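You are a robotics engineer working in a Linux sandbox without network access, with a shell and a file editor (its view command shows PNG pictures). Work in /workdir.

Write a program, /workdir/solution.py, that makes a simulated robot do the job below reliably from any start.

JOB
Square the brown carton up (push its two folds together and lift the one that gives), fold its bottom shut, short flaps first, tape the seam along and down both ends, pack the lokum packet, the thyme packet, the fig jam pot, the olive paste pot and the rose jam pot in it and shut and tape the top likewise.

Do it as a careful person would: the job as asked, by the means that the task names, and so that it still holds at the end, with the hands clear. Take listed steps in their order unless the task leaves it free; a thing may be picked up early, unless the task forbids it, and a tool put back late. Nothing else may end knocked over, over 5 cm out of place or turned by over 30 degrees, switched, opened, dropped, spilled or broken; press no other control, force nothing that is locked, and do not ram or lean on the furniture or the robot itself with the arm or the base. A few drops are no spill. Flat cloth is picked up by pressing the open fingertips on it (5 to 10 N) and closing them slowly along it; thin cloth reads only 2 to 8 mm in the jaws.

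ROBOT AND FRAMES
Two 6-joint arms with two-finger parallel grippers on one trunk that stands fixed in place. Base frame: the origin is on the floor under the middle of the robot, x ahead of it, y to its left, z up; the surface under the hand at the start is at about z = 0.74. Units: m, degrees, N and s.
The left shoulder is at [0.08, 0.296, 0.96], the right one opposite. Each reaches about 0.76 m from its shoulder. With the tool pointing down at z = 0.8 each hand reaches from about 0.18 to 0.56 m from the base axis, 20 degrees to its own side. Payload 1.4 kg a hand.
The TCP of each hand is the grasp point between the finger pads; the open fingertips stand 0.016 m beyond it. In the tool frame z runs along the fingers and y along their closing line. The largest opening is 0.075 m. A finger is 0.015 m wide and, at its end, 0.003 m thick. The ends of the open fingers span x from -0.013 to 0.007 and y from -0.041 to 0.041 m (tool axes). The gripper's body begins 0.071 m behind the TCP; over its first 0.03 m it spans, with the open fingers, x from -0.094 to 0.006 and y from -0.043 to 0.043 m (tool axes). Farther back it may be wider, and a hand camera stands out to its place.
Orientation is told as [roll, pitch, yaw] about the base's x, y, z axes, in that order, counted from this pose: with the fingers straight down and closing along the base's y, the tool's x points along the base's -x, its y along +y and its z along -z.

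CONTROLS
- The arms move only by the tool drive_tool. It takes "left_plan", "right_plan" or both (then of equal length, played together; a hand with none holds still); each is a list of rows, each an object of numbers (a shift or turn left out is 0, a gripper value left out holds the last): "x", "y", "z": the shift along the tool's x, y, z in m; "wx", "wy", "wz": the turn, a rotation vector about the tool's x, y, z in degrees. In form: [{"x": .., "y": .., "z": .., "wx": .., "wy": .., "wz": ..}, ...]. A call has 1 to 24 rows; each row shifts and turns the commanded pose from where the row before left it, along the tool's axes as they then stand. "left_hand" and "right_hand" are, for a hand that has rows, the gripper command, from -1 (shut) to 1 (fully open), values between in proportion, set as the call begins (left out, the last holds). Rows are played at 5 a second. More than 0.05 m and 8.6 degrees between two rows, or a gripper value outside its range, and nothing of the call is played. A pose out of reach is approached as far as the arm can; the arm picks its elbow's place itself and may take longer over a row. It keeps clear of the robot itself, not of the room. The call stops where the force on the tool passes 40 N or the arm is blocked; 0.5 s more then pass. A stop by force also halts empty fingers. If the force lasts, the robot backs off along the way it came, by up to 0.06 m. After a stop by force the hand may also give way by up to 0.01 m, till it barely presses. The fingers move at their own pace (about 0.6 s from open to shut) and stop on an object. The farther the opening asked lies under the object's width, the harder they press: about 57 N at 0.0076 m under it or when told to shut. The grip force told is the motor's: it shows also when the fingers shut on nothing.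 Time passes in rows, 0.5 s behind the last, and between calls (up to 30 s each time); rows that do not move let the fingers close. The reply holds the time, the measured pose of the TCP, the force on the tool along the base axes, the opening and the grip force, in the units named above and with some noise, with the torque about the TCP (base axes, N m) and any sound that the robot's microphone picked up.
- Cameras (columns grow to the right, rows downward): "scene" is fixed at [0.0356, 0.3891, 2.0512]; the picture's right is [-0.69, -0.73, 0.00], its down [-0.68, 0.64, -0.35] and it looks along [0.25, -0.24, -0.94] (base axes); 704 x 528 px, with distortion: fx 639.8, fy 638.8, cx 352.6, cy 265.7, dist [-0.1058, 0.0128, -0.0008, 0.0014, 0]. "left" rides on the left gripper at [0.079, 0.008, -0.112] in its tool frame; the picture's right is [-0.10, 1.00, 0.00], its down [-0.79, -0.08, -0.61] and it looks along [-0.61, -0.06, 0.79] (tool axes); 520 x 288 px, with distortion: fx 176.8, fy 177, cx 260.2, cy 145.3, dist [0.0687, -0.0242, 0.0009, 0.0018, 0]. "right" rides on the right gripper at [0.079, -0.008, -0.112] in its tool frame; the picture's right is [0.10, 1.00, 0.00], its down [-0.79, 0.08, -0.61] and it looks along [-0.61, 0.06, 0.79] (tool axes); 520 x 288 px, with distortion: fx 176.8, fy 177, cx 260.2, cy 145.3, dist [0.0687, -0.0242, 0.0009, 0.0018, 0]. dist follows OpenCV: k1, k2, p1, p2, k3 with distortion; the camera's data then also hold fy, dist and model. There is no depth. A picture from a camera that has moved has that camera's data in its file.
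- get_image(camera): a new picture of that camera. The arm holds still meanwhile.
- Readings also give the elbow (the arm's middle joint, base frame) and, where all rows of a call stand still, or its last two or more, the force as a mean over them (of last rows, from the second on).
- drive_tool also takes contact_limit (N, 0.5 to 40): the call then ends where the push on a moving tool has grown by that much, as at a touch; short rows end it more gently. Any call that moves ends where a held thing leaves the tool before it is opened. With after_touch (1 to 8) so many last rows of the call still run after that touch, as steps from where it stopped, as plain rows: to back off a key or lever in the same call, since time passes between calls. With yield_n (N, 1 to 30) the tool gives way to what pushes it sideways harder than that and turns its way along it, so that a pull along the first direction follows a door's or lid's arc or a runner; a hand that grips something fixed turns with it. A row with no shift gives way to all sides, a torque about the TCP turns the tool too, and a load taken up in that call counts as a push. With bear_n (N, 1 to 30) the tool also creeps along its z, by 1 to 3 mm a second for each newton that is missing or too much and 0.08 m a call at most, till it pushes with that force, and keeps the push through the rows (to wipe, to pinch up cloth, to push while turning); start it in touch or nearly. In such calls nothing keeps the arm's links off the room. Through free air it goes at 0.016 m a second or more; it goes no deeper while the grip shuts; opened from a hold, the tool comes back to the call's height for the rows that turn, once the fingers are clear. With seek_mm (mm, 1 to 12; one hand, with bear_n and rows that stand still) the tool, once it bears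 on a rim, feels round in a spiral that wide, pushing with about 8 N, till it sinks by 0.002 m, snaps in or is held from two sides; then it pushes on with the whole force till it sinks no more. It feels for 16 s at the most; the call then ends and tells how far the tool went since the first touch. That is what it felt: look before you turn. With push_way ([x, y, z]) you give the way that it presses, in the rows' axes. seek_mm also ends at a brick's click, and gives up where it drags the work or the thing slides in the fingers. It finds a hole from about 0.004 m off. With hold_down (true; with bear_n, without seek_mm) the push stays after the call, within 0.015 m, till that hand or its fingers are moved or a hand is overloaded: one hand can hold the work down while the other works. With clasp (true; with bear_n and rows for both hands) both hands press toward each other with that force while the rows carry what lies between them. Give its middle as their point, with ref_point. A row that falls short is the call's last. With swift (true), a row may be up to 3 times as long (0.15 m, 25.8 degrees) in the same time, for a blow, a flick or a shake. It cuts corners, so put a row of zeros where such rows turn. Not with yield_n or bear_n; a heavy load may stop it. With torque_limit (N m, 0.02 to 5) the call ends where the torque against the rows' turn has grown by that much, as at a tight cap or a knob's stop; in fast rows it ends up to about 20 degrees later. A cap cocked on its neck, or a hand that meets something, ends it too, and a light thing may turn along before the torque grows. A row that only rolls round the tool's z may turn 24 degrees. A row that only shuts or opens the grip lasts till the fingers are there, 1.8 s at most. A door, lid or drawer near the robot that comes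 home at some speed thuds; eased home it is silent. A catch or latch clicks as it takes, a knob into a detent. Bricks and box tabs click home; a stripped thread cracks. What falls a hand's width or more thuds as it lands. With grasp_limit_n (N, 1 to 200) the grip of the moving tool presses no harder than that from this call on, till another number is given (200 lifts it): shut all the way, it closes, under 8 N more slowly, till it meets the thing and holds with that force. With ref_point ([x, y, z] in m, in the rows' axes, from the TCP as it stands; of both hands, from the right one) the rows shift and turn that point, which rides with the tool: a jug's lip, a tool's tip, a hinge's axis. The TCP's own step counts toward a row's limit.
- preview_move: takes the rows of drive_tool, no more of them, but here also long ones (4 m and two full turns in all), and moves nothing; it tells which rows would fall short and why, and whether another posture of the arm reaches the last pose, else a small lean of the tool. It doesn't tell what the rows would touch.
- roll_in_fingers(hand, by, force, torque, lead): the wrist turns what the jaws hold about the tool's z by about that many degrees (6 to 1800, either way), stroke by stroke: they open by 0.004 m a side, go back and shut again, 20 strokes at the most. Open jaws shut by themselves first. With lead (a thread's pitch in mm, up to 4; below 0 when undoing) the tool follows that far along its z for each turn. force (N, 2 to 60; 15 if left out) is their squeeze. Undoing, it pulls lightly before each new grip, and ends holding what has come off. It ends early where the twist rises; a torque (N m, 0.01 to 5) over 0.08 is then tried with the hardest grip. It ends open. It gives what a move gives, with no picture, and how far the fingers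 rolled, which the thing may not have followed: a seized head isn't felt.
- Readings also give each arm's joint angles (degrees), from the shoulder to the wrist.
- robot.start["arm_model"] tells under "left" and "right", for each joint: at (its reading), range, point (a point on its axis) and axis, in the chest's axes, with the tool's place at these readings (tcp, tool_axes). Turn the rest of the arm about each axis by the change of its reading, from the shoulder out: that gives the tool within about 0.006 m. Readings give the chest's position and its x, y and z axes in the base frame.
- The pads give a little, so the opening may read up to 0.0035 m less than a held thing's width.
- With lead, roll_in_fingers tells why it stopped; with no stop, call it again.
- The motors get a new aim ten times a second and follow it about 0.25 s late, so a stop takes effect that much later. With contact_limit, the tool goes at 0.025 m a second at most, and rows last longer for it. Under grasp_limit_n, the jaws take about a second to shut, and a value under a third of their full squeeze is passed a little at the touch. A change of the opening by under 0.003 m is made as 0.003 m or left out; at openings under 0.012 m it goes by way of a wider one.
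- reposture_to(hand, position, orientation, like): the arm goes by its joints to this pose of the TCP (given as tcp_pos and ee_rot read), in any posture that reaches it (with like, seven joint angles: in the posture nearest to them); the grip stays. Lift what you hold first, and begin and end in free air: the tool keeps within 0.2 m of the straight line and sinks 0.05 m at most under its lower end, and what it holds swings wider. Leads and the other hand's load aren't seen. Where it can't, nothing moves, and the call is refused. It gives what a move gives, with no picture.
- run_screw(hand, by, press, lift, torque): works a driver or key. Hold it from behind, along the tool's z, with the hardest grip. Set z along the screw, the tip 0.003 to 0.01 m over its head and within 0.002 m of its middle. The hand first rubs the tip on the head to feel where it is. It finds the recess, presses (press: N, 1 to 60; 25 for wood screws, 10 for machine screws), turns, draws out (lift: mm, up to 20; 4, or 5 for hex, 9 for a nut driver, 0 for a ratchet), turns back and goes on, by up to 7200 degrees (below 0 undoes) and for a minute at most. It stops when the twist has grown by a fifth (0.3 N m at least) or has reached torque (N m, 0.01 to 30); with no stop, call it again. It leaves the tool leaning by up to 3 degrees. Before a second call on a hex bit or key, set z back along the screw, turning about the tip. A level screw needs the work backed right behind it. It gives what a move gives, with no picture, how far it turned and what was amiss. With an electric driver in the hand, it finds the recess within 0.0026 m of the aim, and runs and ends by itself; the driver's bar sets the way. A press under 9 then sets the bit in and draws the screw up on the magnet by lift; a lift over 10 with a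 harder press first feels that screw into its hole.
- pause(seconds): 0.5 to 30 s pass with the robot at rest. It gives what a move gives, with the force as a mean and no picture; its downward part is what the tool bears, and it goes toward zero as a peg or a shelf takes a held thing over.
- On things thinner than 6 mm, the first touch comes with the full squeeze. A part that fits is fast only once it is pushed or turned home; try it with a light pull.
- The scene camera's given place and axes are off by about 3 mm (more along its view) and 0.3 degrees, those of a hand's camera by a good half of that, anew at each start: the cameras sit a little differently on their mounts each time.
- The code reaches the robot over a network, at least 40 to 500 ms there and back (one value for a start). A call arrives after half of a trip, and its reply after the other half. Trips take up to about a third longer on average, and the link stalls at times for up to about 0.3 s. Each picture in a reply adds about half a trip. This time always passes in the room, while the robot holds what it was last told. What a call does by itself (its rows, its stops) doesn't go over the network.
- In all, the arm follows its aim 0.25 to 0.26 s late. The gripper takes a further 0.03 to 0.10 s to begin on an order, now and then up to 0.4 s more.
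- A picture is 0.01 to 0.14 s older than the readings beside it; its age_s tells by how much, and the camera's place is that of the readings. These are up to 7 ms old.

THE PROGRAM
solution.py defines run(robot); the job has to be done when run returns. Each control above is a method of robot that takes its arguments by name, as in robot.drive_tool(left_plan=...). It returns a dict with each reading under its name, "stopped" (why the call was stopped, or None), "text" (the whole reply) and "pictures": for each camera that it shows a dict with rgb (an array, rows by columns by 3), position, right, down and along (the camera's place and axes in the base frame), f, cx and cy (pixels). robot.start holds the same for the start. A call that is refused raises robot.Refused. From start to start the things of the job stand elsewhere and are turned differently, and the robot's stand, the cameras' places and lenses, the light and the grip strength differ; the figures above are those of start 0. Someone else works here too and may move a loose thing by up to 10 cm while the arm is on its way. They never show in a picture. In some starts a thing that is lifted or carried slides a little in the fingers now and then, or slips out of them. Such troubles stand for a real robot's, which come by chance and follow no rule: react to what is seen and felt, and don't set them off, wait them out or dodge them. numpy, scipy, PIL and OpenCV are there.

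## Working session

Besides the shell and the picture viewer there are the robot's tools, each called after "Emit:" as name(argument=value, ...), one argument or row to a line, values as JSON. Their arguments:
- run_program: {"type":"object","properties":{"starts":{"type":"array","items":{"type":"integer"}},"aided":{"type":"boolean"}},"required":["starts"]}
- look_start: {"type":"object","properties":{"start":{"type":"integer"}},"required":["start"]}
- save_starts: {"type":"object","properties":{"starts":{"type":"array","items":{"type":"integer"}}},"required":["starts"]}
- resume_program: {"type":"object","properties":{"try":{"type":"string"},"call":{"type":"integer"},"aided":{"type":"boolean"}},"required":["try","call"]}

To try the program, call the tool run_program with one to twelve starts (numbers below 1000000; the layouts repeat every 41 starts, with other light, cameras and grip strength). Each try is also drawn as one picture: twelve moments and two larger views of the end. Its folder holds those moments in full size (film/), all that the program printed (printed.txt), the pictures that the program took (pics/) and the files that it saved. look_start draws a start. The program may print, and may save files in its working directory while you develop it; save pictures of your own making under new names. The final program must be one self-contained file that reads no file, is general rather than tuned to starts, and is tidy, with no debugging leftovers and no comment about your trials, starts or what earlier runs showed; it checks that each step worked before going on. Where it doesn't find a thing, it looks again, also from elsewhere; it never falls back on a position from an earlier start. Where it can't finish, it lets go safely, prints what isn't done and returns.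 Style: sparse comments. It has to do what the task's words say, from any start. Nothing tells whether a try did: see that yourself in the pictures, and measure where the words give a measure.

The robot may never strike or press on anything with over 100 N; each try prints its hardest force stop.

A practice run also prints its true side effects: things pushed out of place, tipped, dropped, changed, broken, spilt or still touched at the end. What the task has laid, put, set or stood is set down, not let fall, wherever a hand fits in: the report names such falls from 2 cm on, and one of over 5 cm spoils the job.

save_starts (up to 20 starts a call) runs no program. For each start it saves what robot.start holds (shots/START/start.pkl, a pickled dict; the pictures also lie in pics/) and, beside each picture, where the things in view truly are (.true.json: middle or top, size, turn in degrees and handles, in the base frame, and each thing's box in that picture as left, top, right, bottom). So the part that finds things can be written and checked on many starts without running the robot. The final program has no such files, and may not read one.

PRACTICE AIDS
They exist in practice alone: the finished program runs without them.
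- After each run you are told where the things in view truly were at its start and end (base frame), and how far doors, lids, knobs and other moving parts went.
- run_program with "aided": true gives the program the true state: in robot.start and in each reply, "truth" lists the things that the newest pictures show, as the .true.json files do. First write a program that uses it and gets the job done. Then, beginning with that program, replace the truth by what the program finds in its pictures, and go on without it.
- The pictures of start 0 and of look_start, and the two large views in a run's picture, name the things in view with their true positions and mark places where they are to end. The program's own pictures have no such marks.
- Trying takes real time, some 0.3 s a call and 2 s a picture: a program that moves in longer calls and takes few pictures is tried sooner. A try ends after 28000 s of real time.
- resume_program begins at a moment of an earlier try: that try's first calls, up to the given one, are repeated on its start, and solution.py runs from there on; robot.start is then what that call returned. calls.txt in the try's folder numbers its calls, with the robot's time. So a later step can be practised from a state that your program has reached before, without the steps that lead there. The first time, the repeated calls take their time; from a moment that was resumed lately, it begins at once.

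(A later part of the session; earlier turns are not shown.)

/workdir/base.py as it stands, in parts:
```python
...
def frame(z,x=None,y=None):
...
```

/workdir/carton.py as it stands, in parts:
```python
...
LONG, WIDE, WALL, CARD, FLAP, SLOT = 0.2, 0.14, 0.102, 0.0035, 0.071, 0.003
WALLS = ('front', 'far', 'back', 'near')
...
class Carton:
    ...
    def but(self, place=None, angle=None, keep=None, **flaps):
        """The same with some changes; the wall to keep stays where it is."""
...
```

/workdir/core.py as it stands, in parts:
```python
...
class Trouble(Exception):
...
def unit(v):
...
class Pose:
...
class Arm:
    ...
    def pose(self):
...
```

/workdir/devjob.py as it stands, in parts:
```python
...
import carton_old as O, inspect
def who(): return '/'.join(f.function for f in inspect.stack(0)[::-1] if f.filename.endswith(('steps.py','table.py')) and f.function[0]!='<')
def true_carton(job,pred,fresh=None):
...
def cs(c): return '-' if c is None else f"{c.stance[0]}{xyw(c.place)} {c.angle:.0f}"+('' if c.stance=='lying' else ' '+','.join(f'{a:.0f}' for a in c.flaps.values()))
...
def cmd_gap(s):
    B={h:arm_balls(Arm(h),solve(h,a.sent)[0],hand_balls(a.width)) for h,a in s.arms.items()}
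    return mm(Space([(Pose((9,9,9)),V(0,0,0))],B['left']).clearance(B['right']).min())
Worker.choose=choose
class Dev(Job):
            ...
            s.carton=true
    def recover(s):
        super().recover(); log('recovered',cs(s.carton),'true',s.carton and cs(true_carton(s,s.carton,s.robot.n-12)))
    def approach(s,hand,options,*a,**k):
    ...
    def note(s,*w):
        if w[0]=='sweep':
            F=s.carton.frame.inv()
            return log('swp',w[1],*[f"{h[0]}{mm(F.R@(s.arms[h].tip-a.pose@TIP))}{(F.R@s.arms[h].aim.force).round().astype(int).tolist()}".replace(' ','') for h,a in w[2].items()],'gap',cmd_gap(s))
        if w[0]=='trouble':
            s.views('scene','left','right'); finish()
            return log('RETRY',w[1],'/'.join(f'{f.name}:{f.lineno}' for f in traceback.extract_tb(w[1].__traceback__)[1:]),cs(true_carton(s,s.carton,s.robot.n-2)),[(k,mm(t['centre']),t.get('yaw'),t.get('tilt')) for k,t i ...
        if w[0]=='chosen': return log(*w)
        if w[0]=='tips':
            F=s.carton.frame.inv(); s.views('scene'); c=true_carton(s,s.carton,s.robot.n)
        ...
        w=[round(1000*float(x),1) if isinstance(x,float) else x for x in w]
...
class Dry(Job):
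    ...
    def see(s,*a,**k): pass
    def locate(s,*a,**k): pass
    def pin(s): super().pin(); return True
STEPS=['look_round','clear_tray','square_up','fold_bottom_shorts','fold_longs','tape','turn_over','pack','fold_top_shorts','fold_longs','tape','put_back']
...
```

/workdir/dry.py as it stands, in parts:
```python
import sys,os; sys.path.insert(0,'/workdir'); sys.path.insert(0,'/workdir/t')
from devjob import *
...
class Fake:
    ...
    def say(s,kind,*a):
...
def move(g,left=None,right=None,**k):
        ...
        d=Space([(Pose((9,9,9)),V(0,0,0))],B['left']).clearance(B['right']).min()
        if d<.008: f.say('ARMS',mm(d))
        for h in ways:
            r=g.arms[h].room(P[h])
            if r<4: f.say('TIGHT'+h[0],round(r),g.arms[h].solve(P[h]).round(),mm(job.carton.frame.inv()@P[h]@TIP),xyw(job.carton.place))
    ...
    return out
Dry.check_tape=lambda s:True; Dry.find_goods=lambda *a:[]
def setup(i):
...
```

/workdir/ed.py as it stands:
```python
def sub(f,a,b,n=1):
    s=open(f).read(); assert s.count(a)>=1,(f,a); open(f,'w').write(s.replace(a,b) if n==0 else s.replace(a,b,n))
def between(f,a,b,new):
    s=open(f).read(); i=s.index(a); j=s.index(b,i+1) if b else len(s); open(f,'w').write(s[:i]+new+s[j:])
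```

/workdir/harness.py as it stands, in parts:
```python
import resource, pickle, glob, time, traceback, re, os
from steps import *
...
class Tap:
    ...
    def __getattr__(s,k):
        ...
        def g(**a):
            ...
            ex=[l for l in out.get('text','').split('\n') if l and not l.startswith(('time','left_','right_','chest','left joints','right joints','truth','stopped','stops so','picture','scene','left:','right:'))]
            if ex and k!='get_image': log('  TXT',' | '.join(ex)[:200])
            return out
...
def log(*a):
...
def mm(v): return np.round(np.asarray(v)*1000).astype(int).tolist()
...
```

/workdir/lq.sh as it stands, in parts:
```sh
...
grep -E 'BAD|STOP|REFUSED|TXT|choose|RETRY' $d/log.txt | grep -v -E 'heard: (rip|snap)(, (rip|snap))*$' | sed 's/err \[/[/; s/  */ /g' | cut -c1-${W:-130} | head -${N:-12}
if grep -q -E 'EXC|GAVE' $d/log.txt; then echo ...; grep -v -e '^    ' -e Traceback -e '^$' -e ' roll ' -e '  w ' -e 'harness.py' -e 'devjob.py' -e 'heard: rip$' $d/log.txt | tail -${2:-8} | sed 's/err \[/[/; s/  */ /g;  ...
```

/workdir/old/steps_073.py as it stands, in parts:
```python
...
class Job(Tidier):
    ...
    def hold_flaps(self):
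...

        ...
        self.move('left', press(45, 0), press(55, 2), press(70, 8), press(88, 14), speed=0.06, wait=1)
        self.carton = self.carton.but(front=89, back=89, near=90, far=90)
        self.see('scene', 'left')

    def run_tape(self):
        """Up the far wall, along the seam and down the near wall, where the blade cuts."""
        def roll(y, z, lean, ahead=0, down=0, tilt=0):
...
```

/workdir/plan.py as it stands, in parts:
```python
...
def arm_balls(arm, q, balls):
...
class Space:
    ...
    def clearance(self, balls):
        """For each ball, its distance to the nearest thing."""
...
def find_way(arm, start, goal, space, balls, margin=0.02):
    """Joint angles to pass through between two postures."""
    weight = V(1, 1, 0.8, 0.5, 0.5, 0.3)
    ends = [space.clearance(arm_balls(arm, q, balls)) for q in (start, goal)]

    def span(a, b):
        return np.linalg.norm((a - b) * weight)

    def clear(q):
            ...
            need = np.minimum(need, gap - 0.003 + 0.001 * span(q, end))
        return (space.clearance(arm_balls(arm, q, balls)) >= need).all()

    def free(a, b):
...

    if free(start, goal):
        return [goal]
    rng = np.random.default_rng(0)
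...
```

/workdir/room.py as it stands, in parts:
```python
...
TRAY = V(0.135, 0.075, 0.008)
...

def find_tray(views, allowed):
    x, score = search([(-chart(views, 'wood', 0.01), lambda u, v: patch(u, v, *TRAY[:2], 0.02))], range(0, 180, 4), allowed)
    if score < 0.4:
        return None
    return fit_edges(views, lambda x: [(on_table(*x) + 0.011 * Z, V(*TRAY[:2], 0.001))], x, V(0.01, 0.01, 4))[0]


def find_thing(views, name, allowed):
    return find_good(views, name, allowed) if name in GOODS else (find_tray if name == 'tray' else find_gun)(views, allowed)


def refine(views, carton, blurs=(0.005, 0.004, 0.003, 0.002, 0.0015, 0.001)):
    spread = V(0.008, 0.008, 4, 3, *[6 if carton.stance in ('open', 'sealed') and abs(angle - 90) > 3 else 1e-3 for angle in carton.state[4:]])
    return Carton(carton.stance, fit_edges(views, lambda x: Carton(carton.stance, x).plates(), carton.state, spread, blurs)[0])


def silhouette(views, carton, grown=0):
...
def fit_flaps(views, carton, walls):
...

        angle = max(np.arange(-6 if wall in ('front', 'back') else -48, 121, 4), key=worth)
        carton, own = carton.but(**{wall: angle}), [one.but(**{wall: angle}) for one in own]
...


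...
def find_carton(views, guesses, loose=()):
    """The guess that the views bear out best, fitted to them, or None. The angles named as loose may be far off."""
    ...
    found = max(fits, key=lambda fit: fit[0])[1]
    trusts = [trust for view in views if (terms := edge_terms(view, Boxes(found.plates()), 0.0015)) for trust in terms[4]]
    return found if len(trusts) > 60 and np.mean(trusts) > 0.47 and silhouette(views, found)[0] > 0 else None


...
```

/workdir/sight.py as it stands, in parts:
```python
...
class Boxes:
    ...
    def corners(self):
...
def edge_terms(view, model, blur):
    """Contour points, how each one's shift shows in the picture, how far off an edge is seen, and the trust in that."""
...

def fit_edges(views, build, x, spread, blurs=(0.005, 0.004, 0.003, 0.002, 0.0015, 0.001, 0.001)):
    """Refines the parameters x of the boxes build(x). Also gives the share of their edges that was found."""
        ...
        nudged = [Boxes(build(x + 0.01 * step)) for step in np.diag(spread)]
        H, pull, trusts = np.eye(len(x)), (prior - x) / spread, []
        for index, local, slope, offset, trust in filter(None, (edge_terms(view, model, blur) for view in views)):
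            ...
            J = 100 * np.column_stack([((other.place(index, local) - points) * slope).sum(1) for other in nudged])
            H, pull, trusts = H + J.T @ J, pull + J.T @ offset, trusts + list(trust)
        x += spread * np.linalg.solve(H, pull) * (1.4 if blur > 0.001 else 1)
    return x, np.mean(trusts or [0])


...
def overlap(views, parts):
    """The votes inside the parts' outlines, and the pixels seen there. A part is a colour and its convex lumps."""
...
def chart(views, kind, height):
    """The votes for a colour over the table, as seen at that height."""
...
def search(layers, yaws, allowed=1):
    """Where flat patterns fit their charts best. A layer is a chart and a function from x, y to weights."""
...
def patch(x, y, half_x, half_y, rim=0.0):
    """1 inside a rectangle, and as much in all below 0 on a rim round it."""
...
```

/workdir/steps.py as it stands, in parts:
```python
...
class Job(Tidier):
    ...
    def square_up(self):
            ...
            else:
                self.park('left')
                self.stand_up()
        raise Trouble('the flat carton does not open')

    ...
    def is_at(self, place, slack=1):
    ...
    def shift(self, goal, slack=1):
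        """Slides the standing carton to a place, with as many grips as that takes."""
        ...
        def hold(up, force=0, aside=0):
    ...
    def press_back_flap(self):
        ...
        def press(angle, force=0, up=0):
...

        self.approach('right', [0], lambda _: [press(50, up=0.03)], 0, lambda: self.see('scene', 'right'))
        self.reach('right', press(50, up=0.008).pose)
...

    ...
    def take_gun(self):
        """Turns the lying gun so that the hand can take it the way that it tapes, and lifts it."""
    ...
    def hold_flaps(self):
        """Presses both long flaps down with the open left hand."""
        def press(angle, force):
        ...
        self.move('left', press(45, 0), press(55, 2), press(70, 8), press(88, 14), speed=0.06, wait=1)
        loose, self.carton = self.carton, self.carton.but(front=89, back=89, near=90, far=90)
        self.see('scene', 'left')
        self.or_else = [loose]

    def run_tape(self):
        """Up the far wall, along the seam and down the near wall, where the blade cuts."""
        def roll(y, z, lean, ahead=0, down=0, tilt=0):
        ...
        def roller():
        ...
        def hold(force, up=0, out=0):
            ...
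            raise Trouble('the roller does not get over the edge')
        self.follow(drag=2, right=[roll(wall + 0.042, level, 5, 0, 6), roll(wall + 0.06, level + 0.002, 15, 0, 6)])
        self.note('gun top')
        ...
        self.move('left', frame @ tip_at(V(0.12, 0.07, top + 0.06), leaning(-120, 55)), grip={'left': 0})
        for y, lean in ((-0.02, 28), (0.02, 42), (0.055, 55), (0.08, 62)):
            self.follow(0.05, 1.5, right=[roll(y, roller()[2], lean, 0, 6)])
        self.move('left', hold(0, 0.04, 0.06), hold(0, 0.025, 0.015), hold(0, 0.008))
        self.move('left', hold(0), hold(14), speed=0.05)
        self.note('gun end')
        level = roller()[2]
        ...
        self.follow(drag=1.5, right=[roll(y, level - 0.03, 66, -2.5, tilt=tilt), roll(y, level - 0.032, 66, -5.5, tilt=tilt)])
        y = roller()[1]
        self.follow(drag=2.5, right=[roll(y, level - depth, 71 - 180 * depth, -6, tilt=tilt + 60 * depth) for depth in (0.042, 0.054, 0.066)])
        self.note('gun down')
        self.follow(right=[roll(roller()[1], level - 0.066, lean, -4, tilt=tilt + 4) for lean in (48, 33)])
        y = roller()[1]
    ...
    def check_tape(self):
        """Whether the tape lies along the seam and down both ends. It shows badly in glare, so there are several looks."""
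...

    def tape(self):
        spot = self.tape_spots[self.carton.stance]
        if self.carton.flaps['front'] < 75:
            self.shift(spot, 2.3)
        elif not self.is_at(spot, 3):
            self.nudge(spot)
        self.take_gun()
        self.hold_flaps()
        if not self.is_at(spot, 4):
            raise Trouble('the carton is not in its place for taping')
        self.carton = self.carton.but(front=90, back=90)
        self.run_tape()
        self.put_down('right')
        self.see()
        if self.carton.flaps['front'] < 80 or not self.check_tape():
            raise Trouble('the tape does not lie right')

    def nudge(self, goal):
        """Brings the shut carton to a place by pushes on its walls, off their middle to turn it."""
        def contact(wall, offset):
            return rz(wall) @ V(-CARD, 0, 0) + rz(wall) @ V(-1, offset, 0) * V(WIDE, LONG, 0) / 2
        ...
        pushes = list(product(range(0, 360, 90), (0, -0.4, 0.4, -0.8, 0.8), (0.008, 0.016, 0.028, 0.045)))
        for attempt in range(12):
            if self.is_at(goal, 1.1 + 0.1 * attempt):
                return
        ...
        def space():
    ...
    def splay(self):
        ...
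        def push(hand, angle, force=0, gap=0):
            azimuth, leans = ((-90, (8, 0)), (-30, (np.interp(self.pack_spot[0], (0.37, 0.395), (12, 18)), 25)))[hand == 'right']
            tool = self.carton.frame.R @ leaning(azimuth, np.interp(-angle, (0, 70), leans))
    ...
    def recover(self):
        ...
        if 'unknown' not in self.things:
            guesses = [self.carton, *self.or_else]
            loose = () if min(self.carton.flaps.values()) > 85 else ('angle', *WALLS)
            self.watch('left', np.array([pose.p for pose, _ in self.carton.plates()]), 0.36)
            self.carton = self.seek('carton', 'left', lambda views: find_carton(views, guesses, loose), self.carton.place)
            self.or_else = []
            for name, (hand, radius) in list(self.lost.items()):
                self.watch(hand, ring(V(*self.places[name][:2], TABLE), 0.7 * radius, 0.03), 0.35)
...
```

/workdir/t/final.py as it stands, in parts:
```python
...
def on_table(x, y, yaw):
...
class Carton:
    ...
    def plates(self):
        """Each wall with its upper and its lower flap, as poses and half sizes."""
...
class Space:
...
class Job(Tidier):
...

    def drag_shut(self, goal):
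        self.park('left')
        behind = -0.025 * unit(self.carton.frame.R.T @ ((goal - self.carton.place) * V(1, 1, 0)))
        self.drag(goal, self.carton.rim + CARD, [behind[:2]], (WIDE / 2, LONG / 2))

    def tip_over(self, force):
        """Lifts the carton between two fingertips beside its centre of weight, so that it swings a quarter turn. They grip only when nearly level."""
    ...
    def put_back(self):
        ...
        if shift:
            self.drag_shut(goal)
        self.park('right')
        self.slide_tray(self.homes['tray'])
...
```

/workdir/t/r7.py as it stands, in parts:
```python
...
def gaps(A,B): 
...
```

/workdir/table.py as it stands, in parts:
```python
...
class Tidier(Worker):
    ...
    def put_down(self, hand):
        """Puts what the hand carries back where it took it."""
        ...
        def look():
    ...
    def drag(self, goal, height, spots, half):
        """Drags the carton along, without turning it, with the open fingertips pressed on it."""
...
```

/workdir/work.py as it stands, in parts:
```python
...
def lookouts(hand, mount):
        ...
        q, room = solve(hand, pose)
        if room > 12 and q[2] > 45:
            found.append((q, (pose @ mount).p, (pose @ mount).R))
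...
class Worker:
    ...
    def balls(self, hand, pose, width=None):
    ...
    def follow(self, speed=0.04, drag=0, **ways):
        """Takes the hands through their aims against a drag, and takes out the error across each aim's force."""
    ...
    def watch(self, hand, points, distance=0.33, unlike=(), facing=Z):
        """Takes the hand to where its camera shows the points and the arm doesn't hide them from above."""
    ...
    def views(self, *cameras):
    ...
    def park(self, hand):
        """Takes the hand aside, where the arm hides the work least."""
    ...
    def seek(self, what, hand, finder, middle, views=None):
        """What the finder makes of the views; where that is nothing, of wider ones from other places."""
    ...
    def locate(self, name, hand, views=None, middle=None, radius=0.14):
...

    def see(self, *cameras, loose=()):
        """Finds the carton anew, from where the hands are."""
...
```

```bash
cd /workdir && cp steps.py old/steps_076.py && cat > t/e1.py <<'E'
import sys; sys.path.insert(0,'/workdir')
from ed import *
sub('plan.py',"""    weight = V(1, 1, 0.8, 0.5, 0.5, 0.3)
    ends = [space.clearance(arm_balls(arm, q, balls)) for q in (start, goal)]

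""","""    def gaps(q):
        body = arm_balls(arm, q, balls)
        shoulder = np.linalg.norm(body[:len(balls), :3] - arm.foot, axis=1) - balls[:, 3] - 0.06
        return np.append(space.clearance(body), shoulder.min())

""")
sub('plan.py',"        return (space.clearance(arm_balls(arm, q, balls)) >= need).all()","        return (gaps(q) >= need).all()")
sub('plan.py',"    if free(start, goal):\n","    weight, ends = V(1, 1, 0.8, 0.5, 0.5, 0.3), [gaps(start), gaps(goal)]\n    if free(start, goal):\n")
sub('work.py',"        if room > 12 and q[2] > 45:","        if room > 12 and q[2] > 45 and np.linalg.norm((pose @ mount).p - V(0.06, 0.3 * SIDE[hand], 0.96)) > 0.14:")
sub('steps.py',"((-90, (8, 0)), (-30,","((-90, (17, 3)), (-30,")
between('room.py',"def find_tray(","def find_thing(",'''def find_tray(views, allowed):
    def plate(x):
        return [(on_table(*x) + 0.011 * Z, V(*TRAY[:2], 0.001))]

    def worth(x):
        model = Boxes(plate(x))
        return 150 * (trusts(views, model, 0.001) - 0.5).sum() - overlap(views, [('wood', model.corners())])[0]

    x, score = search([(-chart(views, 'wood', 0.01), lambda u, v: patch(u, v, *TRAY[:2], 0.02))], range(0, 180, 4), allowed)
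    if score < 0.4:
        return None
    starts = [x + rz(x[2]) @ V(u, v, 0) for u, v in ((0, 0), (0.018, 0), (-0.018, 0), (0, 0.012), (0, -0.012))]
    return max((fit_edges(views, plate, start, V(0.01, 0.01, 4))[0] for start in starts), key=worth)


''')
sub('sight.py',"def fit_edges(",'''def trusts(views, model, blur):
    """For each point of the contours in sight, how surely an edge lies there."""
    return np.array([trust for view in views if (terms := edge_terms(view, model, blur)) for trust in terms[4]])


def fit_edges(''')
sub('sight.py',"        H, pull, trusts = np.eye(len(x)), (prior - x) / spread, []","        H, pull, found = np.eye(len(x)), (prior - x) / spread, []")
sub('sight.py',"H, pull, trusts = H + J.T @ J, pull + J.T @ offset, trusts + list(trust)","H, pull, found = H + J.T @ J, pull + J.T @ offset, found + list(trust)")
sub('sight.py',"np.mean(trusts or [0])","np.mean(found or [0])")
sub('room.py',"""    trusts = [trust for view in views if (terms := edge_terms(view, Boxes(found.plates()), 0.0015)) for trust in terms[4]]
    return found if len(trusts) > 60 and np.mean(trusts) > 0.47 and""","""    edges = trusts(views, Boxes(found.plates()), 0.0015)
    return found if len(edges) > 60 and edges.mean() > 0.47 and""")
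sub('room.py',"np.arange(-6 if wall in ('front', 'back') else -48, 121, 4)","range(-6, 91, 4) if wall in ('front', 'back') else range(-48, 109, 4)")
# tape
sub('steps.py',"""        loose, self.carton = self.carton, self.carton.but(front=89, back=89, near=90, far=90)
        self.see('scene', 'left')
        self.or_else = [loose]
""","""        self.carton = self.carton.but(front=89, back=89, near=90, far=90)
        self.or_else = [self.carton.but(front=45, back=53)]
        self.see('scene', 'left')
        self.carton, self.or_else = self.carton.but(front=90, back=90), [self.carton.but(front=45, back=53)]
""")
between('steps.py',"    def tape(self):","    def nudge(",'''    def tape(self):
        if self.carton.flaps['front'] > 75 and self.check_tape():
            return
        spot = self.tape_spots[self.carton.stance]
        if self.carton.flaps['front'] < 75:
            self.shift(spot, 2.3)
        elif not self.is_at(spot, 2.3):
            self.nudge(spot)
        self.take_gun()
        self.hold_flaps()
        if not self.is_at(spot, 4):
            raise Trouble('the carton is not in its place for taping')
        self.run_tape()
        self.put_down('right')
        self.park('right')
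        self.look_over()
        if self.carton.flaps['front'] < 75 or not self.check_tape():
            raise Trouble('the tape does not lie right')

''')
sub('steps.py',"""        self.carton = self.carton.but(front=89, back=89, near=90, far=90)
        self.or_else = [self.carton.but(front=45, back=53)]
        self.see('scene', 'left')
        self.carton, self.or_else = self.carton.but(front=90, back=90), [self.carton.but(front=45, back=53)]
""","""        self.carton = self.carton.but(front=89, back=89, near=90, far=90)
        with suppress(Trouble):
            self.see('scene', 'left')
        self.carton, self.or_else = self.carton.but(front=90, back=90), [self.carton.but(front=45, back=53)]
""")
sub('steps.py',"""            guesses = [self.carton, *self.or_else]
            loose = () if min(self.carton.flaps.values()) > 85 else ('angle', *WALLS)
            self.watch('left', np.array([pose.p for pose, _ in self.carton.plates()]), 0.36)
            self.carton = self.seek('carton', 'left', lambda views: find_carton(views, guesses, loose), self.carton.place)
            self.or_else = []
""","""            self.look_over(() if min(self.carton.flaps.values()) > 85 else ('angle', *WALLS))
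""")
sub('work.py',"    def see(self, *cameras, loose=()):",'''    def look_over(self, loose=()):
        """Finds the carton anew, from a good place to look."""
        self.watch('left', np.array([pose.p for pose, _ in self.carton.plates()]), 0.36)
        self.carton = self.seek('carton', 'left', lambda views: find_carton(views, [self.carton, *self.or_else], loose), self.carton.place)
        self.or_else = []

    def see(self, *cameras, loose=()):''')
sub('steps.py',"self.follow(drag=2, right=[roll(wall + 0.042, level, 5, 0, 6), roll(wall + 0.06, level + 0.002, 15, 0, 6)])","self.follow(drag=2, right=[roll(wall + 0.042, level, 5, 0, 7), roll(wall + 0.06, level + 0.002, 15, 0, 7.5)])")
sub('steps.py',"""        for y, lean in ((-0.02, 28), (0.02, 42), (0.055, 55), (0.08, 62)):
            self.follow(0.05, 1.5, right=[roll(y, roller()[2], lean, 0, 6)])
""","""        for y, lean, force in ((-0.02, 28, 8), (0.02, 42, 8), (0.055, 55, 7.5), (0.08, 62, 6.5)):
            self.follow(0.05, 1.5, right=[roll(y, roller()[2], lean, 0, force)])
""")
sub('steps.py',"""        self.move('left', hold(0), hold(14), speed=0.05)
""","""        if not any(self.move('left', hold(0), hold(force), speed=0.05) for force in (14, 11, 8)):
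            raise Trouble('the left hand cannot hold the carton')
""")
sub('steps.py',"""        y = roller()[1]
        self.follow(drag=2.5, right=[roll(y, level - depth, 71""","""        y = roller()[1]
        if y < wall + 0.205 or roller()[2] > level - 0.012:
            raise Trouble('the roller does not find the near wall')
        self.follow(drag=2.5, right=[roll(y, level - depth, 71""")
sub('steps.py',"""        for attempt in range(12):
            if self.is_at(goal, 1.1""","""        if np.hypot(*(goal - self.carton.place)[:2]) > 0.05:
            self.drag_shut(goal)
        for attempt in range(12):
            if self.is_at(goal, 1.1""")
sub('steps.py',"""                self.park('left')
                self.drag(goal, self.carton.rim + CARD, [0.025 * self.carton.frame.R[1, :2]], (WIDE / 2, LONG / 2))
""","""                self.drag_shut(goal)
""")
sub('steps.py',"    def nudge(self, goal):","""    def drag_shut(self, goal):
        self.park('left')
        lead = self.carton.frame.R.T @ unit((goal - self.carton.place) * V(1, 1, 0))
        self.drag(goal, self.carton.rim + CARD, [0.025 * lead[:2] * (-1 if self.carton.stance == 'sealed' else 0.4)], (WIDE / 2, LONG / 2))

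    def nudge(self, goal):""")
sub('devjob.py',"cs(true_carton(s,s.carton,s.robot.n-2))","s.carton and cs(true_carton(s,s.carton,s.robot.n-2))")
sub('devjob.py',"    def recover(s):","""    def look_over(s,*a):
        super().look_over(*a); log('over',cs(s.carton),'true',cs(true_carton(s,s.carton,s.robot.n-1)))
    spy=()
    def move(s,hand,*aims,**k):
        r=super().move(hand,*aims,**k); f=inspect.stack(0)[1]
        if f.function in s.spy: s.views('scene'); log('spy',f.lineno,hand,cs(true_carton(s,s.carton,s.robot.n)),'tip',mm(s.carton.frame.inv()@s.arms[hand].tip))
        return r
    def recover(s):""")
sub('devjob.py',"super().recover(); log('recovered',cs(s.carton),'true',s.carton and cs(true_carton(s,s.carton,s.robot.n-12)))","super().recover(); log('recovered')")
sub('devjob.py',"    def locate(s,*a,**k): pass","    def locate(s,*a,**k): pass\n    def look_over(s,*a,**k): s.or_else=[]")
sub('dry.py',"""        if d<.008: f.say('ARMS',mm(d))
""","")
sub('dry.py',"""    for h in ways:
        a=g.arms[h]; a.q""","""    if (d:=cmd_gap(job))<28: f.say('ARMS',d,[x.lineno for x in inspect.stack(0) if x.filename.endswith('steps.py')][:1])
    for h in ways:
        a=g.arms[h]; a.q""")
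sub('dry.py',"Dry.check_tape=lambda s:True","Dry.check_tape=lambda s:s.carton.flaps['front']>75")
E
python t/e1.py && grep -n "0.025 \* self.carton.frame.R\[1" old/steps_076.py; OMP_NUM_THREADS=1 timeout 500 python dry.py 123456789ab 076_start8 076_start3 076_start9 2>&1 | cut -c1-170
```

```text
630:                self.drag(goal, self.carton.rim + CARD, [0.025 * self.carton.frame.R[1, :2]], (WIDE / 2, LONG / 2))
layout 076_start8 front 130 rear 520
   tray (386 194 19.1) (366 234 34.1)
   TRUNKl square_up/open_flat/pin 6 17 [195, -77, 903] [-111, 66, 3]
   ARMS square_up/open_flat 27 [85]
   TRUNKl square_up/open_flat 6 17 [195, -77, 903] [-111, 36, 3]
   TRUNKr square_up/stand_up -4 5 [168, -49, 879] [-136, -40, 114]
   ARMS fold_longs/fold_back_flap/bend_long 3 [227]
   ARMS fold_longs/fold_back_flap 9 [254]
   TRUNKr tape/run_tape -20 43 [23, 35, 1035] [18, 289, 249]
   ARMS tape/run_tape 14 [407]
   ARMS fold_longs/fold_back_flap/bend_long 5 [227]
   ARMS fold_longs/fold_back_flap 11 [254]
   ARMS fold_longs/press_back_flap -4 [273]
   LEAFr tape/run_tape -4 27 [544, -249, 861] [18, -200, 224]
   TRUNKr tape/run_tape -25 18 [147, 27, 883] [31, 276, 145]
   ARMS tape/run_tape 9 [407]
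   time 1068
layout 076_start3 front 310 rear 730
   tray (598 170 163.2) (519 229 148.2)
   ARMS square_up/open_flat 26 [85]
   ARMS fold_longs/fold_back_flap/bend_long 8 [227]
   ARMS fold_longs/fold_back_flap 7 [254]
   TRUNKr tape/run_tape -5 17 [35, 3, 1024] [18, 289, 247]
   ARMS tape/run_tape 25 [407]
   ARMS fold_longs/fold_back_flap/bend_long 6 [227]
   ARMS fold_longs/fold_back_flap 9 [254]
   ARMS fold_longs/press_back_flap -5 [273]
   TRUNKr tape/run_tape -26 12 [147, 90, 882] [26, 271, 143]
   ARMS tape/run_tape 22 [407]
   time 1063
layout 076_start9 front 178 rear 597
   tray (471 233 29.8) (452 273 29.8)
   ARMS square_up/place_flat/spin_flat 22 [128]
   ARMS square_up/open_flat 26 [85]
   ARMS fold_longs/fold_back_flap/bend_long 7 [227]
   ARMS fold_longs/fold_back_flap 7 [254]
   TRUNKr tape/run_tape -6 17 [34, 4, 1024] [18, 289, 248]
   ARMS tape/run_tape 25 [407]
   ARMS fold_longs/fold_back_flap/bend_long 6 [227]
   ARMS fold_longs/fold_back_flap 9 [254]
   ARMS fold_longs/press_back_flap -5 [273]
   TRUNKr tape/run_tape -26 12 [147, 90, 882] [26, 271, 143]
   ARMS tape/run_tape 22 [407]
   time 996
```

```bash
cd /workdir && cat > t/e1.py <<'E'
import sys; sys.path.insert(0,'/workdir')
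from ed import *
sub('steps.py',"""        lead = self.carton.frame.R.T @ unit((goal - self.carton.place) * V(1, 1, 0))
        self.drag(goal, self.carton.rim + CARD, [0.025 * lead[:2] * (-1 if self.carton.stance == 'sealed' else 0.4)], (WIDE / 2, LONG / 2))
""","""        behind = self.carton.frame.R.T @ unit((self.carton.place - goal) * V(1, 1, 0))
        self.drag(goal, self.carton.rim + CARD, [0.025 * behind[:2]], (WIDE / 2, LONG / 2))
""")
sub('devjob.py',"""    return mm(Space([(Pose((9,9,9)),V(0,0,0))],B['left']).clearance(B['right']).min())""","""    L,R=B['left'],B['right']; d=np.linalg.norm(L[:,None,:3]-R[:,:3],axis=2)-L[:,None,3]-R[:,3]
    return (mm(d.min()),*map(int,np.unravel_index(d.argmin(),d.shape)))""")
sub('dry.py',"if (d:=cmd_gap(job))<28: f.say('ARMS',d,","if (d:=cmd_gap(job))[0]<28: f.say('ARMS',*d,")
sub('harness.py',"if ex and k!='get_image': log('  TXT',' | '.join(ex)[:200])","if ex and k!='get_image': log('  TXT',' | '.join(ex)[:200],*([sys.modules['devjob'].cmd_gap(s.job)] if 'other arm' in ex[0] and s.__dict__.get('job') else []))")
sub('harness.py',"import resource,","import sys, resource,")
E
python t/e1.py; OMP_NUM_THREADS=1 timeout 500 python dry.py 123456789ab 076_start8 076_start3 2>&1 | grep -e ARMS -e layout| cut -c1-170; grep -h 'swp' runs/076_start3/log.txt | sed -n '15,24p' | cut -c1-150
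```

```text
layout 076_start8 front 130 rear 520
   ARMS square_up/open_flat 27 29 18 [85]
   ARMS fold_longs/fold_back_flap/bend_long 3 6 5 [227]
   ARMS fold_longs/fold_back_flap 9 8 14 [254]
   ARMS tape/run_tape 14 24 11 [407]
   ARMS fold_longs/fold_back_flap/bend_long 5 7 5 [227]
   ARMS fold_longs/fold_back_flap 11 9 5 [254]
   ARMS fold_longs/press_back_flap -4 6 5 [273]
   ARMS tape/run_tape 9 24 11 [407]
layout 076_start3 front 310 rear 730
   ARMS square_up/open_flat 26 29 18 [85]
   ARMS fold_longs/fold_back_flap/bend_long 8 6 5 [227]
   ARMS fold_longs/fold_back_flap 7 8 14 [254]
   ARMS tape/run_tape 25 26 6 [407]
   ARMS fold_longs/fold_back_flap/bend_long 6 6 5 [227]
   ARMS fold_longs/fold_back_flap 9 8 14 [254]
   ARMS fold_longs/press_back_flap -5 6 5 [273]
   ARMS tape/run_tape 22 24 11 [407]
#306 swp 88 l[-1,2,-8][-1,1,-7] r[0,-1,-4][0,1,-4] gap 25
#307 swp 88 l[-1,2,-9][0,1,-6] r[-1,-1,-4][0,1,-4] gap 23
```

```bash
cd /workdir && cat > t/e1.py <<'E'
import sys; sys.path.insert(0,'/workdir')
from ed import *
sub('steps.py',"""        self.approach('right', [0], lambda _: [press(50, up=0.03)]""","""        self.park('left')
        self.approach('right', [0], lambda _: [press(50, up=0.03)]""")
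sub('devjob.py',"    spy=()","    spy=('run_tape',)")
E
python t/e1.py; OMP_NUM_THREADS=1 timeout 300 python dry.py 123456789ab 076_start3 2>&1 | grep -v -e ARMS -e TRUNK; nproc; free -m | head -2
```

```text
layout 076_start3 front 310 rear 730
   tray (598 170 163.2) (519 229 148.2)
   time 1066
2
               total        used        free      shared  buff/cache   available
Mem:            3984         368        3365          13         487        3616
```

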